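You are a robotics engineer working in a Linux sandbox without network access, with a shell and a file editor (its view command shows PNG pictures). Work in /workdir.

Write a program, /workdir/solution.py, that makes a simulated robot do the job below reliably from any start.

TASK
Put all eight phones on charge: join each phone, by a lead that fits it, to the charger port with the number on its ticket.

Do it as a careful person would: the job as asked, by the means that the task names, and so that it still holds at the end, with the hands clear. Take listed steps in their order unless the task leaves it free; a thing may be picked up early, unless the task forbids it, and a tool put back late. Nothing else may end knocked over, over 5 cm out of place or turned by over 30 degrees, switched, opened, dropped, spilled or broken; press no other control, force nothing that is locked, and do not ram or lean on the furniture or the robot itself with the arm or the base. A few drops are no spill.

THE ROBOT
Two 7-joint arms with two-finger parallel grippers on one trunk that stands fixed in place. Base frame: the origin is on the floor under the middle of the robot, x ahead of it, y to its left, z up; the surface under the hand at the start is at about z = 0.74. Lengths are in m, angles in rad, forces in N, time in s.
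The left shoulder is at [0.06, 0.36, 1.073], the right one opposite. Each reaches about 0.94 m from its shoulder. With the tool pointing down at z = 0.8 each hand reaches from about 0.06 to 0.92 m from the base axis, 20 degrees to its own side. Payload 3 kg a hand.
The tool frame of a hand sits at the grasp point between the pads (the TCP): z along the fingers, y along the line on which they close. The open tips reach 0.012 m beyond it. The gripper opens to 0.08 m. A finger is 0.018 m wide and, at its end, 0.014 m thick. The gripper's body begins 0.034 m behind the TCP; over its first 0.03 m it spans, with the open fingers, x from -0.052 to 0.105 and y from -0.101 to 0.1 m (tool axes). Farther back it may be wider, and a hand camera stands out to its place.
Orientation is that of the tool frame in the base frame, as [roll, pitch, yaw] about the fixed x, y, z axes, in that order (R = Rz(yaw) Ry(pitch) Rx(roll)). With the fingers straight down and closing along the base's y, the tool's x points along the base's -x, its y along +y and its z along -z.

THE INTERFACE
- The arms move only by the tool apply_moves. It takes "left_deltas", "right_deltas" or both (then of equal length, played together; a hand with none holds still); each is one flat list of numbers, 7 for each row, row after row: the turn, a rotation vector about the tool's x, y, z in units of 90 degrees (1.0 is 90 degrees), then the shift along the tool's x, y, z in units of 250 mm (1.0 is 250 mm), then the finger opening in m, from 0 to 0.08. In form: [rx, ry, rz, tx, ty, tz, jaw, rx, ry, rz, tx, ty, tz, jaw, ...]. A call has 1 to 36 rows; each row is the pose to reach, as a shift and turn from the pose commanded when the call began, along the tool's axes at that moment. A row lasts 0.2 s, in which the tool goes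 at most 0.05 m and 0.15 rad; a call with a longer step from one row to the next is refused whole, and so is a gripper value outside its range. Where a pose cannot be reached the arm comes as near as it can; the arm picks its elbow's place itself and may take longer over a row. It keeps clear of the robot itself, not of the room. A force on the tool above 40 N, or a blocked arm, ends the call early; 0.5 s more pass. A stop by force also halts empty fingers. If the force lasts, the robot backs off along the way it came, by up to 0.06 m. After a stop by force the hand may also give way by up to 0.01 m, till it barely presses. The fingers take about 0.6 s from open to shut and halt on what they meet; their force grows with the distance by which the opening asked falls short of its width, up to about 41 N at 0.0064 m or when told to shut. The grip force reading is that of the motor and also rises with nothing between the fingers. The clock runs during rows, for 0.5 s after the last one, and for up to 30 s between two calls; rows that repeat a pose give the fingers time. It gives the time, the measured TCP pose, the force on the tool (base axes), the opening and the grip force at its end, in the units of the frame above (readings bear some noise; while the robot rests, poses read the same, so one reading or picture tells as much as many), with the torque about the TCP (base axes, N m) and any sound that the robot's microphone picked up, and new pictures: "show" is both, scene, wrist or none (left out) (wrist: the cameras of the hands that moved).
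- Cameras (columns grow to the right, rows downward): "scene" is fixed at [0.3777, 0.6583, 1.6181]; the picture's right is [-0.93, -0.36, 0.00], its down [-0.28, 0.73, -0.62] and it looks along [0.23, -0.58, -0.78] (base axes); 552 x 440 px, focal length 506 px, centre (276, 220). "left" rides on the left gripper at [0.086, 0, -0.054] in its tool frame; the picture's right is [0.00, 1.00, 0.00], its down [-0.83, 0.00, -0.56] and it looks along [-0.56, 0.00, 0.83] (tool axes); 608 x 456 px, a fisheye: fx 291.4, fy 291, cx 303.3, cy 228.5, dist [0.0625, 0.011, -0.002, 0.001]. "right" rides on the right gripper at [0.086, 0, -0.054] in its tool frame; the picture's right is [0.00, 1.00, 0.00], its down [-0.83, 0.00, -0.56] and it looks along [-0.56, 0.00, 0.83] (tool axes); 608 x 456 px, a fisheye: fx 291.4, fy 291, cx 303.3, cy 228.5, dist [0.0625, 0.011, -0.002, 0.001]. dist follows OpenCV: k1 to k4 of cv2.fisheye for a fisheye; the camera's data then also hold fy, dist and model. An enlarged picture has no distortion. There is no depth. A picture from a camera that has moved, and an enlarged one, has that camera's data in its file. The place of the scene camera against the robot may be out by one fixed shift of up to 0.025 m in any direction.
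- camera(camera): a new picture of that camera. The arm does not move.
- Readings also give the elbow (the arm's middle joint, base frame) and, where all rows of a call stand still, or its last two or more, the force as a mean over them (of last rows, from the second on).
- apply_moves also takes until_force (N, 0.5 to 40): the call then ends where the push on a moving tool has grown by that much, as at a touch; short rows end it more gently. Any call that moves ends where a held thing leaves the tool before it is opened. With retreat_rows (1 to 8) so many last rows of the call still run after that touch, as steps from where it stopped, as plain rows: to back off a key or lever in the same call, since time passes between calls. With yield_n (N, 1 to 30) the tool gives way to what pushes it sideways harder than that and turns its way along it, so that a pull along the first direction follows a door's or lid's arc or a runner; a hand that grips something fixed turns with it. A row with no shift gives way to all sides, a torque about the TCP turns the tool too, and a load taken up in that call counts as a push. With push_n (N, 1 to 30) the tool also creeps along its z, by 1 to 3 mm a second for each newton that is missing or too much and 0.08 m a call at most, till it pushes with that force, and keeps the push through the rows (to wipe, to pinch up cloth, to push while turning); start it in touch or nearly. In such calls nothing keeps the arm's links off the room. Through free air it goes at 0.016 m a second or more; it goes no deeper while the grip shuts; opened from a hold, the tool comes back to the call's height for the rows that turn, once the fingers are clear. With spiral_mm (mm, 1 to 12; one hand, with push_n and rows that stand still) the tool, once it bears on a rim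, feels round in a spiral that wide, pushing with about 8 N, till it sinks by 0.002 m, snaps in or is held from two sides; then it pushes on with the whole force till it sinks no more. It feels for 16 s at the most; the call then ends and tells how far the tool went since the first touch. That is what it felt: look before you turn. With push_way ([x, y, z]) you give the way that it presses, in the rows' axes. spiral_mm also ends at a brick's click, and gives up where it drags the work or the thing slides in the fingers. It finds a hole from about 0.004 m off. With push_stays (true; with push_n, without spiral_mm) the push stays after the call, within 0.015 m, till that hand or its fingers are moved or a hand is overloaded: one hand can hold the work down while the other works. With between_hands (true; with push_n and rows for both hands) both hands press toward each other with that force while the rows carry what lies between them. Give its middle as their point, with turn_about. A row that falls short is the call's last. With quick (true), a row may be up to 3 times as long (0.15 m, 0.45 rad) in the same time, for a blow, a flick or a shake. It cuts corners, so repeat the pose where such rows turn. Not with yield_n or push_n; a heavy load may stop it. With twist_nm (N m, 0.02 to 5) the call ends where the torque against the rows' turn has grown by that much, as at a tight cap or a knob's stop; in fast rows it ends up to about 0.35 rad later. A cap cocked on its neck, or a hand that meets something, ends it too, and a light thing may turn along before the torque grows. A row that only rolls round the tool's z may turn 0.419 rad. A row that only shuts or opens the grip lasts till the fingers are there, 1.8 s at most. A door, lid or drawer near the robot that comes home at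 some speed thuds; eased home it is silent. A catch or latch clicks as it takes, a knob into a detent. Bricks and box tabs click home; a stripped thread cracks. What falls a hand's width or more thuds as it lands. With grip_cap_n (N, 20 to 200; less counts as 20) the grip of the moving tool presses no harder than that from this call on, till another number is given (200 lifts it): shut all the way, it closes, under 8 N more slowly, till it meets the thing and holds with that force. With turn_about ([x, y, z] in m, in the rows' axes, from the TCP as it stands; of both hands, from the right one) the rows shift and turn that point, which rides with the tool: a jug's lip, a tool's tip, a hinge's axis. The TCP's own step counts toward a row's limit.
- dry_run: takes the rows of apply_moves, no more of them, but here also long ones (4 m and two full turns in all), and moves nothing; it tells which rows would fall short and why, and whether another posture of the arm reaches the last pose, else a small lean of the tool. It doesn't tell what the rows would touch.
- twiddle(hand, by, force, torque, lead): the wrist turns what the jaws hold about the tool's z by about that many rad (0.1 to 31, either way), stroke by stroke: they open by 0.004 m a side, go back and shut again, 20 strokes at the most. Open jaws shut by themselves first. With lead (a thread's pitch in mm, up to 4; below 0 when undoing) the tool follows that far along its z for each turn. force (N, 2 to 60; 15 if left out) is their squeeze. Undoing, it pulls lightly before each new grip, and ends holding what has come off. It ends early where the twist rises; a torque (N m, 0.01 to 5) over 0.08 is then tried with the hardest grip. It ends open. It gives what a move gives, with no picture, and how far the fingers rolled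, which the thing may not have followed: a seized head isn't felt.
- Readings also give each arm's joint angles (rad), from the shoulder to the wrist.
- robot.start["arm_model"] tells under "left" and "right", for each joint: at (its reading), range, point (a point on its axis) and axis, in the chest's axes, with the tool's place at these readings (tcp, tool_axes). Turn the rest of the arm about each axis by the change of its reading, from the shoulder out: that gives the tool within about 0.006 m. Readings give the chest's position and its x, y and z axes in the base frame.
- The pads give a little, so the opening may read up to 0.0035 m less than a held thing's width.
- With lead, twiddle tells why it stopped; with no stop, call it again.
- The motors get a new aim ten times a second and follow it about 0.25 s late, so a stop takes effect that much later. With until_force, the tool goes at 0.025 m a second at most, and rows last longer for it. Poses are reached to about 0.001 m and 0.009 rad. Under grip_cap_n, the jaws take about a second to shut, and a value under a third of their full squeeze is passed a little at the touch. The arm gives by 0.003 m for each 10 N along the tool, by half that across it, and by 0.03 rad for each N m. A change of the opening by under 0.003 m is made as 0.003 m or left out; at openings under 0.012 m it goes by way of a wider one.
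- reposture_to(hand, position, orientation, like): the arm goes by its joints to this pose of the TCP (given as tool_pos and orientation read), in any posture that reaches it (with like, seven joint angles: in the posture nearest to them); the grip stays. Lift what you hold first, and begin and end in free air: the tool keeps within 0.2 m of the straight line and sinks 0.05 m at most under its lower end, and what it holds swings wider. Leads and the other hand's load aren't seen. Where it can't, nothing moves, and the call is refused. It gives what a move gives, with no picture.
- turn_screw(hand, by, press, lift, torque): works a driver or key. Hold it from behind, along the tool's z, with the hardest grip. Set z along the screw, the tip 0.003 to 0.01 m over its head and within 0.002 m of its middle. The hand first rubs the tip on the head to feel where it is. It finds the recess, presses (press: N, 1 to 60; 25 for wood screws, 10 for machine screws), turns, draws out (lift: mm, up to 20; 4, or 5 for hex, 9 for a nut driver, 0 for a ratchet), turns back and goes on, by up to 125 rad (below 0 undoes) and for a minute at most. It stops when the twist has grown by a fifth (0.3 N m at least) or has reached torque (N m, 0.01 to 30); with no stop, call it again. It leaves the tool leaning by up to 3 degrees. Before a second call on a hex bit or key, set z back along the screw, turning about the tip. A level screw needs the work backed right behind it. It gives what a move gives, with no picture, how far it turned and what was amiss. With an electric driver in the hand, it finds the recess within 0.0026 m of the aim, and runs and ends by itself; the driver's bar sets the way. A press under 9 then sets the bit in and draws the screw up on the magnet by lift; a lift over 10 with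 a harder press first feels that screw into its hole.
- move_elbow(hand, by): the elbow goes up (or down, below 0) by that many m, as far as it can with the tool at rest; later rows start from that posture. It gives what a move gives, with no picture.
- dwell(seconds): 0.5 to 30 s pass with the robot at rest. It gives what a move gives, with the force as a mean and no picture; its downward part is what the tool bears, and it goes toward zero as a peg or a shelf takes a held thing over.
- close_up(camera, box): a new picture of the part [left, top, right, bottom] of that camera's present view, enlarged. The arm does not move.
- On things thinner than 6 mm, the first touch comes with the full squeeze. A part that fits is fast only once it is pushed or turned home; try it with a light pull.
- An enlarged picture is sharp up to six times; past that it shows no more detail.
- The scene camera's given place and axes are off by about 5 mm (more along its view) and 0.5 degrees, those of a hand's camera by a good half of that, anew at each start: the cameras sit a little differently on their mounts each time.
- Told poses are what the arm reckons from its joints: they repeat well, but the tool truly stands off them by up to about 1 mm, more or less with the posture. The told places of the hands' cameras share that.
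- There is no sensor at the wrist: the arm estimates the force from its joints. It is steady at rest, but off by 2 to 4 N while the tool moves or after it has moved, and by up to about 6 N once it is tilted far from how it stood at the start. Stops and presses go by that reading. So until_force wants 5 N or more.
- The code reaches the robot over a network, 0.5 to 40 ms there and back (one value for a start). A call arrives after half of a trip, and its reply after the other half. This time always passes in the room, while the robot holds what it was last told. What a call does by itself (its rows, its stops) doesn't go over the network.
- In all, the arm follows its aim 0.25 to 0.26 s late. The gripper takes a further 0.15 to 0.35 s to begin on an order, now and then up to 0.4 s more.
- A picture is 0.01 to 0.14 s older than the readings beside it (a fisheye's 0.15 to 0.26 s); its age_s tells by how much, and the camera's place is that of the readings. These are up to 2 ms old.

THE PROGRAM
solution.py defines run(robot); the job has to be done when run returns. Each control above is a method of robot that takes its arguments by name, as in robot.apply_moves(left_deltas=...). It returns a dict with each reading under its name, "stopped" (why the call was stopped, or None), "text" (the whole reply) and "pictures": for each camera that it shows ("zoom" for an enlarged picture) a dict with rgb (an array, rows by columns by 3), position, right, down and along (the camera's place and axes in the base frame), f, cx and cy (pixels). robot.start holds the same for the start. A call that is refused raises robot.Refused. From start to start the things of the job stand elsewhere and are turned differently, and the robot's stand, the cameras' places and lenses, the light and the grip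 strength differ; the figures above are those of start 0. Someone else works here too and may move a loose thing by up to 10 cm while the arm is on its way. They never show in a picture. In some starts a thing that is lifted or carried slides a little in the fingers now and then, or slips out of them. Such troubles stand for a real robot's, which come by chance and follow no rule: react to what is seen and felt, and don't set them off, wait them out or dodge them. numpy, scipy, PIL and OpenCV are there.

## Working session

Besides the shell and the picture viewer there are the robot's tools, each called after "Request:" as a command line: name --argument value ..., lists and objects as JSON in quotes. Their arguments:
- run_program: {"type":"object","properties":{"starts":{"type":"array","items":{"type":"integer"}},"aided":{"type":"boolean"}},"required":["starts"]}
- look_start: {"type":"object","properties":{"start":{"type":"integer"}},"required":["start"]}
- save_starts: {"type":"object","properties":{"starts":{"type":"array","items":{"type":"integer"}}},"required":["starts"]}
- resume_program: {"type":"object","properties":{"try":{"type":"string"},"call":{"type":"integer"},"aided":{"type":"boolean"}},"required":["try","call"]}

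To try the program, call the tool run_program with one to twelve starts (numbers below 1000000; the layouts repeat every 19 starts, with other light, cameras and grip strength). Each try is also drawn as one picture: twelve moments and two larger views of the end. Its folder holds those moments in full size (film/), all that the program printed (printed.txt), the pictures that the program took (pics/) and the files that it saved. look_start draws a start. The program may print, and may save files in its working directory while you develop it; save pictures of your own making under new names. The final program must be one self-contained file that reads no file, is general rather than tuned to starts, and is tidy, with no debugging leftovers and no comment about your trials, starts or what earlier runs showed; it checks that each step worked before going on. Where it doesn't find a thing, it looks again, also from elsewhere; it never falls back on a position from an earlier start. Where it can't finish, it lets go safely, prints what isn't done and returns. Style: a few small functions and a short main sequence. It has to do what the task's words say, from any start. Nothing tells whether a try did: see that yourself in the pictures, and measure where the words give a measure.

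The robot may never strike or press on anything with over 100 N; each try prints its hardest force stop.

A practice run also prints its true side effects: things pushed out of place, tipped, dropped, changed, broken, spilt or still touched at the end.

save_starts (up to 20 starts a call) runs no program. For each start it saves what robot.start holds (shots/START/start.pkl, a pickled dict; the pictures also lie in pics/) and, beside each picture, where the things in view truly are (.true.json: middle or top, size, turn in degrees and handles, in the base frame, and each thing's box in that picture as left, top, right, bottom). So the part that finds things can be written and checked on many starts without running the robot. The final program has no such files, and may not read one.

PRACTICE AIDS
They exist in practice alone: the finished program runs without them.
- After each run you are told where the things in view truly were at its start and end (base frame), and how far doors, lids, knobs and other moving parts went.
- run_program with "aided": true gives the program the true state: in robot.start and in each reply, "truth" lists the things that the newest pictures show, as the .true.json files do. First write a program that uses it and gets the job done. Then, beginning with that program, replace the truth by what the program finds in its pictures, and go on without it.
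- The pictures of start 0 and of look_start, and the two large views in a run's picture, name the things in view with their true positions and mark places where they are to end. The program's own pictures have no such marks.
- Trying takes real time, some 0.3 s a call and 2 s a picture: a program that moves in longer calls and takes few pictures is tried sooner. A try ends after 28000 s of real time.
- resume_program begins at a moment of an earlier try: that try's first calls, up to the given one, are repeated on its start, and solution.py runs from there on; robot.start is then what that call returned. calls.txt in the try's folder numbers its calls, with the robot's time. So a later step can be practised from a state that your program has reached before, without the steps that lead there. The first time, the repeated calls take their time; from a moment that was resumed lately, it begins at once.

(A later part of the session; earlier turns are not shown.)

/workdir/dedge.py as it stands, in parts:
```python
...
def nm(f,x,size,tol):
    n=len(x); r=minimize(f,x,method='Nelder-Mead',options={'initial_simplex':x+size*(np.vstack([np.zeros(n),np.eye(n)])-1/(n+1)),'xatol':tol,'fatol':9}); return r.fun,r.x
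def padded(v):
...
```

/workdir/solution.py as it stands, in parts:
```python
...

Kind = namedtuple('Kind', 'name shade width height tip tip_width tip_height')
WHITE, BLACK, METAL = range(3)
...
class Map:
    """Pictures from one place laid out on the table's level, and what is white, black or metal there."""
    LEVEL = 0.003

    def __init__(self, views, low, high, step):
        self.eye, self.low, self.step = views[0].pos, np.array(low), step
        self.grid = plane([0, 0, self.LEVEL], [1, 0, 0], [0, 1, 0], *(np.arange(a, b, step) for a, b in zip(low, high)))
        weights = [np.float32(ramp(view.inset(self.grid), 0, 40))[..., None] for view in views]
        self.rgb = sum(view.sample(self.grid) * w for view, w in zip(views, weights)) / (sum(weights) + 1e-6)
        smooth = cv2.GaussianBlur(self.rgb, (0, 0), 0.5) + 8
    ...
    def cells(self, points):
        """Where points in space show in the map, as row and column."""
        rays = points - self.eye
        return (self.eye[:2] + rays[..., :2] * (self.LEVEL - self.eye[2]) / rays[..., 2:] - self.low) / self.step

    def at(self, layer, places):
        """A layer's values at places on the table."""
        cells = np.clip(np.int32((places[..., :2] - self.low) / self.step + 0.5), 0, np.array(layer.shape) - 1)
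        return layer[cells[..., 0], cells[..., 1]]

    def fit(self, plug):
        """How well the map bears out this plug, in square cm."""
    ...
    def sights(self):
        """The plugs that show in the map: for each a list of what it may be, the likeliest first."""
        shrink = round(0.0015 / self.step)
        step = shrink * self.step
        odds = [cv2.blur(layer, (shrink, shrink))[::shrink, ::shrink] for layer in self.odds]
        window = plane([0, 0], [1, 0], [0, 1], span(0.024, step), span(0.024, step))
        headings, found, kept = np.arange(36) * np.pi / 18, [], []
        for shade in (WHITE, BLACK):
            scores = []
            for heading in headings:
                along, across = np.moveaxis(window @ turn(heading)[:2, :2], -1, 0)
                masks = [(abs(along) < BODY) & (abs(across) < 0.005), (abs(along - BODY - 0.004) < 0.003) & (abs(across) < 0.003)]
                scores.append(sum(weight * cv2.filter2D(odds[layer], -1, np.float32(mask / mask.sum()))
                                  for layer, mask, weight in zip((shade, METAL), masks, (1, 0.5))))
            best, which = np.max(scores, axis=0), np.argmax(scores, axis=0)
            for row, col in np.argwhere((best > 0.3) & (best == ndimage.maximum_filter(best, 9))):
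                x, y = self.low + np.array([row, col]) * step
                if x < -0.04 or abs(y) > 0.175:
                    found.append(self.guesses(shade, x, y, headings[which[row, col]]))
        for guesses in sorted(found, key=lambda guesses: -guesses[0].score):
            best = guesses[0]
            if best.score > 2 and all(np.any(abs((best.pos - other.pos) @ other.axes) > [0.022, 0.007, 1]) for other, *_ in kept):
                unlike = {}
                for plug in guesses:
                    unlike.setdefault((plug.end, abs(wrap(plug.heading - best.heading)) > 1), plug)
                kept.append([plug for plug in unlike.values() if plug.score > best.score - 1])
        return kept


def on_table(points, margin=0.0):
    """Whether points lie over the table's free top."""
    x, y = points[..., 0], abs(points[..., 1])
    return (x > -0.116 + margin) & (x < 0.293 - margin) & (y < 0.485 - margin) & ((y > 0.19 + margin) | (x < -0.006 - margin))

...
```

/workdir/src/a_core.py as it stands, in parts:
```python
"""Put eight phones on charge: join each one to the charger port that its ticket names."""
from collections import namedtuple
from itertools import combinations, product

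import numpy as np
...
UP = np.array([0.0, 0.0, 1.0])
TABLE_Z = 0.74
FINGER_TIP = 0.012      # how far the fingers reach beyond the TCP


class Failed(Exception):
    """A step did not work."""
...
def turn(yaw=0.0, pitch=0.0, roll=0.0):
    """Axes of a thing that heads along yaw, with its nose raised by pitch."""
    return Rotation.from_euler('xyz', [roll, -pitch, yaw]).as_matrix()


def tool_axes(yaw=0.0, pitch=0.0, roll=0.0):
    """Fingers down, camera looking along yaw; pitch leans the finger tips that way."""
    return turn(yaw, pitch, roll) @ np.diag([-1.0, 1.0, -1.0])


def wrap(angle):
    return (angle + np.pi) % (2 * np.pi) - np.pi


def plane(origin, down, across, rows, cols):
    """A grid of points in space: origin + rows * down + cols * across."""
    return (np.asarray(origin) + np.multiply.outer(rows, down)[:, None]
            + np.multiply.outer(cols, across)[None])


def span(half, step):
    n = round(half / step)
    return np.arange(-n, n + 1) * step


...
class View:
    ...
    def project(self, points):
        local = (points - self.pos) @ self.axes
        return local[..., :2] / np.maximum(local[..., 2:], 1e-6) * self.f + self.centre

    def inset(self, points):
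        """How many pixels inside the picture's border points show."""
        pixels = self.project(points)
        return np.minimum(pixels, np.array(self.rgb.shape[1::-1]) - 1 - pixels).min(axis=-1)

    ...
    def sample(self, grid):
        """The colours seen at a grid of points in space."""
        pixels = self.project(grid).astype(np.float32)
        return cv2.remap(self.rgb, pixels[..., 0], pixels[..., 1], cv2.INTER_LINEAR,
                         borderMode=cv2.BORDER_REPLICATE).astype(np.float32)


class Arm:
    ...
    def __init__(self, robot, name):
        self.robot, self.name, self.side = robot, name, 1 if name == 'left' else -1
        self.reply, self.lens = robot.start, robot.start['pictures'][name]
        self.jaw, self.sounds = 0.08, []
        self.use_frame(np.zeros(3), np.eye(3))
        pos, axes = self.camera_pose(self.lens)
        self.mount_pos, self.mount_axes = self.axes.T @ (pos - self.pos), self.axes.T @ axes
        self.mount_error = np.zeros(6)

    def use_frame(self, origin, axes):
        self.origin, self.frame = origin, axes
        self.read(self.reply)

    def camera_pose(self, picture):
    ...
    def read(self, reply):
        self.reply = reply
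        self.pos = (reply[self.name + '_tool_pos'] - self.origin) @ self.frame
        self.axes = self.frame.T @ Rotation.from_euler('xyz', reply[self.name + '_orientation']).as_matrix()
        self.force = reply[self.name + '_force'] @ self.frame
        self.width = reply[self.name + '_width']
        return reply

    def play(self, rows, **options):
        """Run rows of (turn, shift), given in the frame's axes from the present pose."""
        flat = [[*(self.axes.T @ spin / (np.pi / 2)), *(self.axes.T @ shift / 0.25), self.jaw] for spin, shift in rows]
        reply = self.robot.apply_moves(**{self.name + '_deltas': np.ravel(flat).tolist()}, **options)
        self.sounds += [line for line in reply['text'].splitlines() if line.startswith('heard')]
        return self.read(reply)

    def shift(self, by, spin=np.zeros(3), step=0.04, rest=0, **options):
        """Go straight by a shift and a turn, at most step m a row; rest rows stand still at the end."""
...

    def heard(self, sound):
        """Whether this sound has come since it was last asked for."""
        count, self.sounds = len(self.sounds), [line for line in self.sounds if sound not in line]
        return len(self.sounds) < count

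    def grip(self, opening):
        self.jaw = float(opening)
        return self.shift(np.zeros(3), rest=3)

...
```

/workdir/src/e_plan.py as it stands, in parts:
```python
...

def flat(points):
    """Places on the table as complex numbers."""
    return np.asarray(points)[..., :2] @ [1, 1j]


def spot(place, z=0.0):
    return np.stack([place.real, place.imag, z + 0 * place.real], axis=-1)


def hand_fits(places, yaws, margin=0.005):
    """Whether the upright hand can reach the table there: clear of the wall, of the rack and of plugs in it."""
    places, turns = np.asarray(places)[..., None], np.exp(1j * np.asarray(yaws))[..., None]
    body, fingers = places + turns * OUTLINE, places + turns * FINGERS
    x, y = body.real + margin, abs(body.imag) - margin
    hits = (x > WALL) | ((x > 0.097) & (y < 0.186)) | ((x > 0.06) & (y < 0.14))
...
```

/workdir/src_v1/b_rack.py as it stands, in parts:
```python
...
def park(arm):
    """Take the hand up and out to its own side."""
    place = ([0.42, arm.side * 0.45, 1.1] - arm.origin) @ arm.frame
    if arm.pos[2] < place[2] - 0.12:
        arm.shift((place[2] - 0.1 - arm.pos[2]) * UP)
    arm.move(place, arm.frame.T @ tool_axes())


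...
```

```bash
cd /workdir && cp -r src src_v2
python - <<'E'
import re
p='/workdir/src/a_core.py'; s=open(p).read()
s=s.replace('''FINGER_TIP = 0.012      # how far the fingers reach beyond the TCP
''','''FINGER_TIP = 0.012      # how far the fingers reach beyond the TCP
NEAR, FAR = 0.26, 0.79  # how near to and far from its shoulder an upright hand can work
''')
s=s.replace('''def plane(origin''','''def flat(points):
    """Places on the table as complex numbers."""
    return np.asarray(points)[..., :2] @ [1, 1j]


def spot(place, z=0.0):
    return np.stack([place.real, place.imag, z + 0 * place.real], axis=-1)


def ramp(value, low, high):
    return np.clip((value - low) / (high - low), 0, 1)


def plane(origin''')
s=s.replace('''        self.origin, self.frame = origin, axes
        self.read(self.reply)''','''        self.origin, self.frame = origin, axes
        self.shoulder = flat(([0.06, self.side * 0.36, 0] - origin) @ axes)
        self.read(self.reply)''')
s=s.replace('''        self.force = reply[self.name + '_force'] @ self.frame
''','''        self.force = reply[self.name + '_force'] @ self.frame  # dev
''')
old=s[s.index('    def play(self'):s.index('    def heard(self')]
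new='''    def reachable(self, pos):
        """The nearest place to pos that is not too close to the shoulder."""
        out, least = flat(pos) - self.shoulder, NEAR + 0.03 * ramp(pos[2] + self.origin[2] - TABLE_Z, 0.06, 0.16)
        return spot(self.shoulder + out * max(least / abs(out), 1), pos[2])

    def play(self, rows, **options):
        """Run rows of (turn, shift), given in the frame's axes from the present pose."""
        deltas = [[*(spin @ self.axes / (np.pi / 2)), *(shift @ self.axes / 0.25), self.jaw] for spin, shift in rows]
        reply = self.robot.apply_moves(**{self.name + '_deltas': np.ravel(deltas).tolist()}, **options)
        self.sounds += [line for line in reply['text'].splitlines() if line.startswith('heard')]
        return self.read(reply)

    def move(self, pos, axes=None, step=0.035, rest=0, **options):
        """Go straight to a pose, at most step m a row, then stand still for rest rows; gives whether nothing stopped it."""
        spin = np.zeros(3) if axes is None else Rotation.from_matrix(axes @ self.axes.T).as_rotvec()
        if abs(np.angle(flat(-self.axes[:, 0])) + spin[2]) > np.pi:     # the short way round would overturn the wrist
            return self.move((self.pos + pos) / 2, tool_axes(), step) and self.move(pos, axes, step, rest, **options)
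        count = int(max(np.linalg.norm(pos - self.pos) / step, np.linalg.norm(spin) / 0.13)) + 1
        shares = (np.minimum(np.arange(1, count + rest + 1), count) / count)[:36]
        rows = [(spin * s, self.reachable(self.pos + s * (pos - self.pos)) - self.pos) for s in shares]
        return not self.play(rows, **options)['stopped'] and (shares[-1] == 1 or self.move(pos, axes, step, rest, **options))

    def go(self, pos, axes=None, **options):
        """Move through free air, and fail unless the hand gets there."""
        pos = self.reachable(pos)
        arrived = self.move(pos, axes, **options) and np.linalg.norm(self.pos - pos) < 0.01
        if not arrived or (axes is not None and Rotation.from_matrix(axes @ self.axes.T).magnitude() > 0.1):
            raise Failed(f'the {self.name} hand did not get to {np.round(pos, 3)}: {self.reply["stopped"] or "out of reach"}')

    def rise(self, height):
        if self.pos[2] < height - 0.005:
            self.move(spot(flat(self.pos), height))

    def unwind(self):
        """Bring the elbow back upright, where it has swung aside."""
        joints = self.name + '_joint angles'
        if abs(self.reply[joints][2]) > 0.7:
            with suppress(self.robot.Refused):
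                self.read(self.robot.reposture_to(hand=self.name, position=list(self.reply[self.name + '_tool_pos']),
                                                  orientation=list(self.reply[self.name + '_orientation']), like=self.posture))

'''
s=s.replace(old,new)
s=s.replace("        return self.shift(np.zeros(3), rest=3)","        self.move(self.pos, rest=3)")
s=s.replace("from collections import namedtuple\n","from collections import namedtuple\nfrom contextlib import suppress\n")
s=s.replace("        self.jaw, self.sounds = 0.08, []\n","        self.jaw, self.sounds, self.posture = 0.08, [], list(robot.start[name + '_joint angles'])\n")
open(p,'w').write(s)

p='/workdir/src/b_rack.py'; s=open(p).read()
s=s.replace('''    if arm.pos[2] < place[2] - 0.12:
        arm.shift((place[2] - 0.1 - arm.pos[2]) * UP)
''','''    arm.rise(place[2] - 0.1)
''')
open(p,'w').write(s)
E
cat > src/c_plugs.py <<'E'

# ---------------------------------------------------------------- plugs on the table

Kind = namedtuple('Kind', 'name shade width height tip tip_width tip_height')
WHITE, BLACK, METAL = range(3)
KINDS = [Kind('A', WHITE, 0.016, 0.008, 0.009, 0.012, 0.0045), Kind('C', WHITE, 0.012, 0.007, 0.0066, 0.0083, 0.0025),
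         Kind('A', BLACK, 0.016, 0.008, 0.009, 0.012, 0.0045), Kind('round', BLACK, 0.0094, 0.0094, 0.009, 0.0055, 0.0055)]
BODY, SLEEVE = 0.012, 0.009     # half the length of a plug's body; the length of the sleeve behind it


def ring(x, width, height, bevel):
    """The corners of a bevelled cross section."""
    return [(x, a * (width / 2 - u), b * (height / 2 - v)) for a, b in product((-1, 1), (-1, 1)) for u, v in ((0, bevel), (bevel, 0))]


def shape(kind):
    """The shade and the corners of a plug's sleeve, tip and body."""
    bevel, tip_bevel = (0.0016, 0.0016) if kind.name == 'round' else (0.0011, 0.0003)
    sleeve = ring(-BODY - SLEEVE, 0.0044, 0.0044, 0.0013) + ring(-BODY, 0.0055, 0.0055, 0.0016)
    tip = [ring(x, kind.tip_width, kind.tip_height, tip_bevel) for x in (BODY - 0.0002, BODY + kind.tip - 0.0008)]
    body = [ring(side * (BODY - 0.0002 - bevel + less), kind.width - 2 * less, kind.height - 2 * less, bevel - less)
            for side in (-1, 1) for less in (0, bevel)]
    return [(kind.shade, np.array(sleeve)), (METAL, np.vstack(tip)), (kind.shade, np.vstack(body))]


SHAPES = {kind: shape(kind) for kind in KINDS}


class Plug:
    """A plug with the middle of its body at x, y, z; if z is left out it rests on the table."""
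    phone = port = None     # set once it is plugged in

    def __init__(self, kind, x, y, heading, roll=0.0, pitch=0.0, z=None):
        self.kind, self.end = kind, int(kind.name != 'A')
        self.heading, self.roll, self.pitch, self.axes = wrap(heading), wrap(2 * roll) / 2, pitch, turn(heading, pitch, roll)
        self.resting = -min((corners @ self.axes[2]).min() for _, corners in SHAPES[kind])
        self.pos = np.array([x, y, self.resting if z is None else z])
        self.tail = self.pos - (BODY + SLEEVE) * self.axes[:, 0]

    def pose(self):
        return np.array([*self.pos[:2], self.heading, self.roll, self.pitch, self.pos[2]])

    def parts(self):
        return [(shade, self.pos + corners @ self.axes.T) for shade, corners in SHAPES[self.kind]]


def match(picture, plug):
    """How well a picture's odds of white, black and metal bear out this plug."""
    parts = [(shade, picture.cells(corners)) for shade, corners in plug.parts()]
    points = np.vstack([cells for _, cells in parts])
    low, high = np.int32(points.min(0)) - 1, np.int32(points.max(0)) + 3
    if np.any(low < 0) or np.any(high > picture.odds.shape[1:]):
        return -9.0
    fine = np.full((high - low) * 4, 3, np.uint8)
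    for shade, cells in parts:
        cv2.fillConvexPoly(fine, cv2.convexHull(np.int32(((cells - low) * 4 + 1.5)[:, ::-1] * 16)), shade, shift=4)
    return sum(weight * np.sum(cv2.resize(np.float32(fine == shade), None, fx=0.25, fy=0.25, interpolation=cv2.INTER_AREA)
                               * picture.odds[shade, low[0]:high[0], low[1]:high[1]])
               for shade, weight in ((plug.kind.shade, 1), (METAL, 2))) * (picture.step * 100) ** 2


def refine(pictures, plug, free, reach, within):
    """The plug that matches the pictures best near the given one, with so many numbers of its pose set free."""
    start, units = plug.pose(), np.diag([0.001, 0.001, 0.06, 0.25, 0.08, 0.001])[:free]
    best = minimize(lambda x: -sum(match(picture, Plug(plug.kind, *start + x @ units)) for picture in pictures), np.zeros(free),
                    method='Nelder-Mead', options={'initial_simplex': reach * (np.eye(free + 1, free) - 1 / (free + 1)),
                                                   'xatol': within, 'fatol': 9, 'maxfev': 700})
    plug = Plug(plug.kind, *start + best.x @ units)
    plug.score = -best.fun
    return plug


class Outlines:
    """A close picture's outlines, as odds that are high just inside a white, black or metal thing and low just outside."""
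    step = 0.00025

    def __init__(self, view, near, blur):
        self.view, self.scale = view, np.linalg.norm(near - view.pos) / view.f / self.step
        logs = np.log(cv2.resize(np.float32(view.rgb), None, fx=self.scale, fy=self.scale, interpolation=cv2.INTER_AREA) + 8)
        tint, light, sigma = logs[..., 2] - logs[..., 0], logs[..., 1], blur / self.step
        self.odds = np.float32([-6 * sigma ** 0.7 * ndimage.gaussian_laplace(tint + gain * light, sigma) for gain in (0.7, -0.7, 0)])

    def cells(self, points):
        return ((self.view.project(points) + 0.5) * self.scale - 0.5)[..., ::-1]


def measure(views, plug):
    """How exactly a plug lies, from close pictures taken from two sides."""
    rough, sharp = ([Outlines(view, plug.pos, blur) for view in views] for blur in (0.001, 0.0003))
    guesses = [Plug(plug.kind, *plug.pose()[:3], roll, 0, plug.kind.height / 2 + 0.002)
               for roll in (0, 0.8, -0.8, 1.57)[:2 if plug.kind.name == 'round' else 4]]
    fits = [refine(sharp, refine(rough, guess, 6, 2, 0.15), 6, 0.7, 0.1) for guess in guesses]
    seen = refine(sharp, max(fits, key=lambda fit: fit.score), 6, 0.4, 0.03)
    seen.fits = [round(float(fit.score), 2) for fit in fits]; seen.low = seen.pos[2] - seen.resting  # dev
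    seen.pos[2] = seen.resting if seen.pos[2] < seen.resting + 0.0013 else seen.pos[2] + 0.0005
    return seen


class Map:
    """Pictures from one place laid out on the table's level, and what is white, black or metal there."""
    LEVEL, step = 0.003, 0.0005

    def __init__(self, views, low, high):
        self.eye, self.low = views[0].pos, np.array(low)
        self.grid = plane([0, 0, self.LEVEL], [1, 0, 0], [0, 1, 0], *(np.arange(a, b, self.step) for a, b in zip(low, high)))
        weights = [np.float32(ramp(view.inset(self.grid), 0, 40))[..., None] for view in views]
        self.rgb = sum(view.sample(self.grid) * w for view, w in zip(views, weights)) / (sum(weights) + 1e-6)
        smooth = cv2.GaussianBlur(self.rgb, (0, 0), 0.5) + 8
        top = (sum(weights)[..., 0] > 0) & on_table(self.grid)
        ratio = smooth / np.median(smooth[top], axis=0)
        tint = np.log(ratio[..., 2] / ratio[..., 0])
        wood = np.float32(top & (abs(tint) < 0.05))
        local = [cv2.blur(a, (round(0.08 / self.step),) * 2) + 0.01 for a in (wood * ratio[..., 1], wood)]
        self.light = light = ratio[..., 1] * local[1] / local[0]
        self.covered = np.maximum(ramp(tint - np.clip(0.22 * light, 0.14, 0.31), -0.08, 0.08), 1 - ramp(light, 0.4, 0.55))
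        shades = [ramp(light, 1.0, 1.5), 1 - ramp(light, 0.75, 1.0), ramp(light, 0.65, 0.9) * (1 - 0.3 * ramp(light, 1.45, 1.8))]
        self.odds = np.float32(np.where(top, 2 * np.array(shades) * self.covered - 1, -0.3))

    def cells(self, points):
        """Where points in space show in the map, as row and column."""
        rays = points - self.eye
        return (self.eye[:2] + rays[..., :2] * (self.LEVEL - self.eye[2]) / rays[..., 2:] - self.low) / self.step

    def at(self, layer, places):
        """A layer's values at places on the table."""
        cells = np.clip(np.int32((places[..., :2] - self.low) / self.step + 0.5), 0, np.array(layer.shape) - 1)
        return layer[cells[..., 0], cells[..., 1]]

    def guesses(self, shade, x, y, heading):
        """The plugs of each kind, flat or on edge and pointing either way, that fit best near a place; the likeliest first."""
        plugs = [Plug(kind, x, y, heading + flip, roll) for kind in KINDS if kind.shade == shade
                 for flip in (0, np.pi) for roll in (0, 1.57)[:1 if kind.name == 'round' else 2]]
        return sorted((refine([self], plug, 3, 2, 0.06) for plug in plugs), key=lambda plug: -plug.score)

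    def sights(self):
        """The plugs that show in the map: for each a list of what it may be, the likeliest first."""
        step = 3 * self.step
        odds = [cv2.blur(layer, (3, 3))[::3, ::3] for layer in self.odds]
        window = plane([0, 0], [1, 0], [0, 1], span(0.024, step), span(0.024, step))
        headings, found, kept = np.arange(36) * np.pi / 18, [], []
        for shade in (WHITE, BLACK):
            scores = []
            for heading in headings:
                along, across = np.moveaxis(window @ turn(heading)[:2, :2], -1, 0)
                masks = [(abs(along) < BODY) & (abs(across) < 0.005), (abs(along - BODY - 0.004) < 0.003) & (abs(across) < 0.003)]
                scores.append(sum(weight * cv2.filter2D(odds[layer], -1, np.float32(mask / mask.sum()))
                                  for layer, mask, weight in zip((shade, METAL), masks, (1, 0.5))))
            best, which = np.max(scores, axis=0), np.argmax(scores, axis=0)
            for row, col in np.argwhere((best > 0.3) & (best == ndimage.maximum_filter(best, 9))):
                x, y = self.low + np.array([row, col]) * step
                if x < -0.04 or abs(y) > 0.175:
                    found.append(self.guesses(shade, x, y, headings[which[row, col]]))
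        for guesses in sorted(found, key=lambda guesses: -guesses[0].score):
            best = guesses[0]
            if best.score > 1.9 and all(np.any(abs(((best.pos - other.pos) @ turn(other.heading))[:2]) > [0.022, 0.007]) for other, *_ in kept):
                unlike = {}
                for plug in guesses:
                    unlike.setdefault((plug.end, abs(wrap(plug.heading - best.heading)) > 1), plug)
                kept.append([plug for plug in unlike.values() if plug.score > best.score - 1])
        return kept


def on_table(points, margin=0.0):
    """Whether points lie over the table's free top."""
    x, y = points[..., 0], abs(points[..., 1])
    return (x > -0.116 + margin) & (x < 0.293 - margin) & (y < 0.485 - margin) & ((y > 0.19 + margin) | (x < -0.006 - margin))
E
cat pano.py | head -30; cat dleads.py
```

```text
from load import *
CAL=pickle.load(open('cal_all.pkl','rb'))
def panos(i):
    L=survey(i); err,cor,o=CAL[i]; origin=np.array([o[0]-0.0365,o[1],0.74]); out=[]
    for e in L:
        if e[0]=='pano':
            for v in e[2]: v.correct(err[int(e[1]=='right')])
            out.append((1 if e[1]=='left' else -1,e[2]))
    return origin,out
def stitch(views,grid):
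    im=np.zeros(grid.shape,np.float32); w=np.zeros(grid.shape[:2],np.float32)+1e-6
    for v in views:
        px=v.project(grid); k=np.clip(np.minimum(px,607-px).min(-1),0,40).astype(np.float32)
        im+=v.sample(grid)*k[...,None]; w+=k
    return im/w[...,None]
if __name__=='__main__':
    import sys
    ims=[];lab=[]
    for i in map(int,sys.argv[2:]):
        origin,ps=panos(i); r=float(sys.argv[1])
        for s,vs in (ps[0],ps[2]):
            ys=np.arange(0.54,0.12,-r) if s>0 else np.arange(-0.12,-0.54,-r)
            ims.append(bgr(stitch(vs,S.plane(origin+[0,0,0.003],[1,0,0],[0,1,0],np.arange(0.29,-0.2,-r),ys)))); lab.append(i)
    tile(ims,4,labels=lab)
from dplugs import *
import sys
np.set_printoptions(precision=0)
ims=[]
for i in map(int,sys.argv[1:]):
    for k in (0,2):
        t=time.time(); m=old_map(i,k); ps=m.plugs(); t1=time.time(); ls=S.find_leads(m,ps)
        print(i,k,len(ps),round(t1-t,1),round(time.time()-t1,1),[len(l.path)*5-5 for l in ls],*[str(c).replace('\n','') for c in m.costs]); ims.append(draw(m,ps,[l.path for l in ls]))
tile(ims,4)
```

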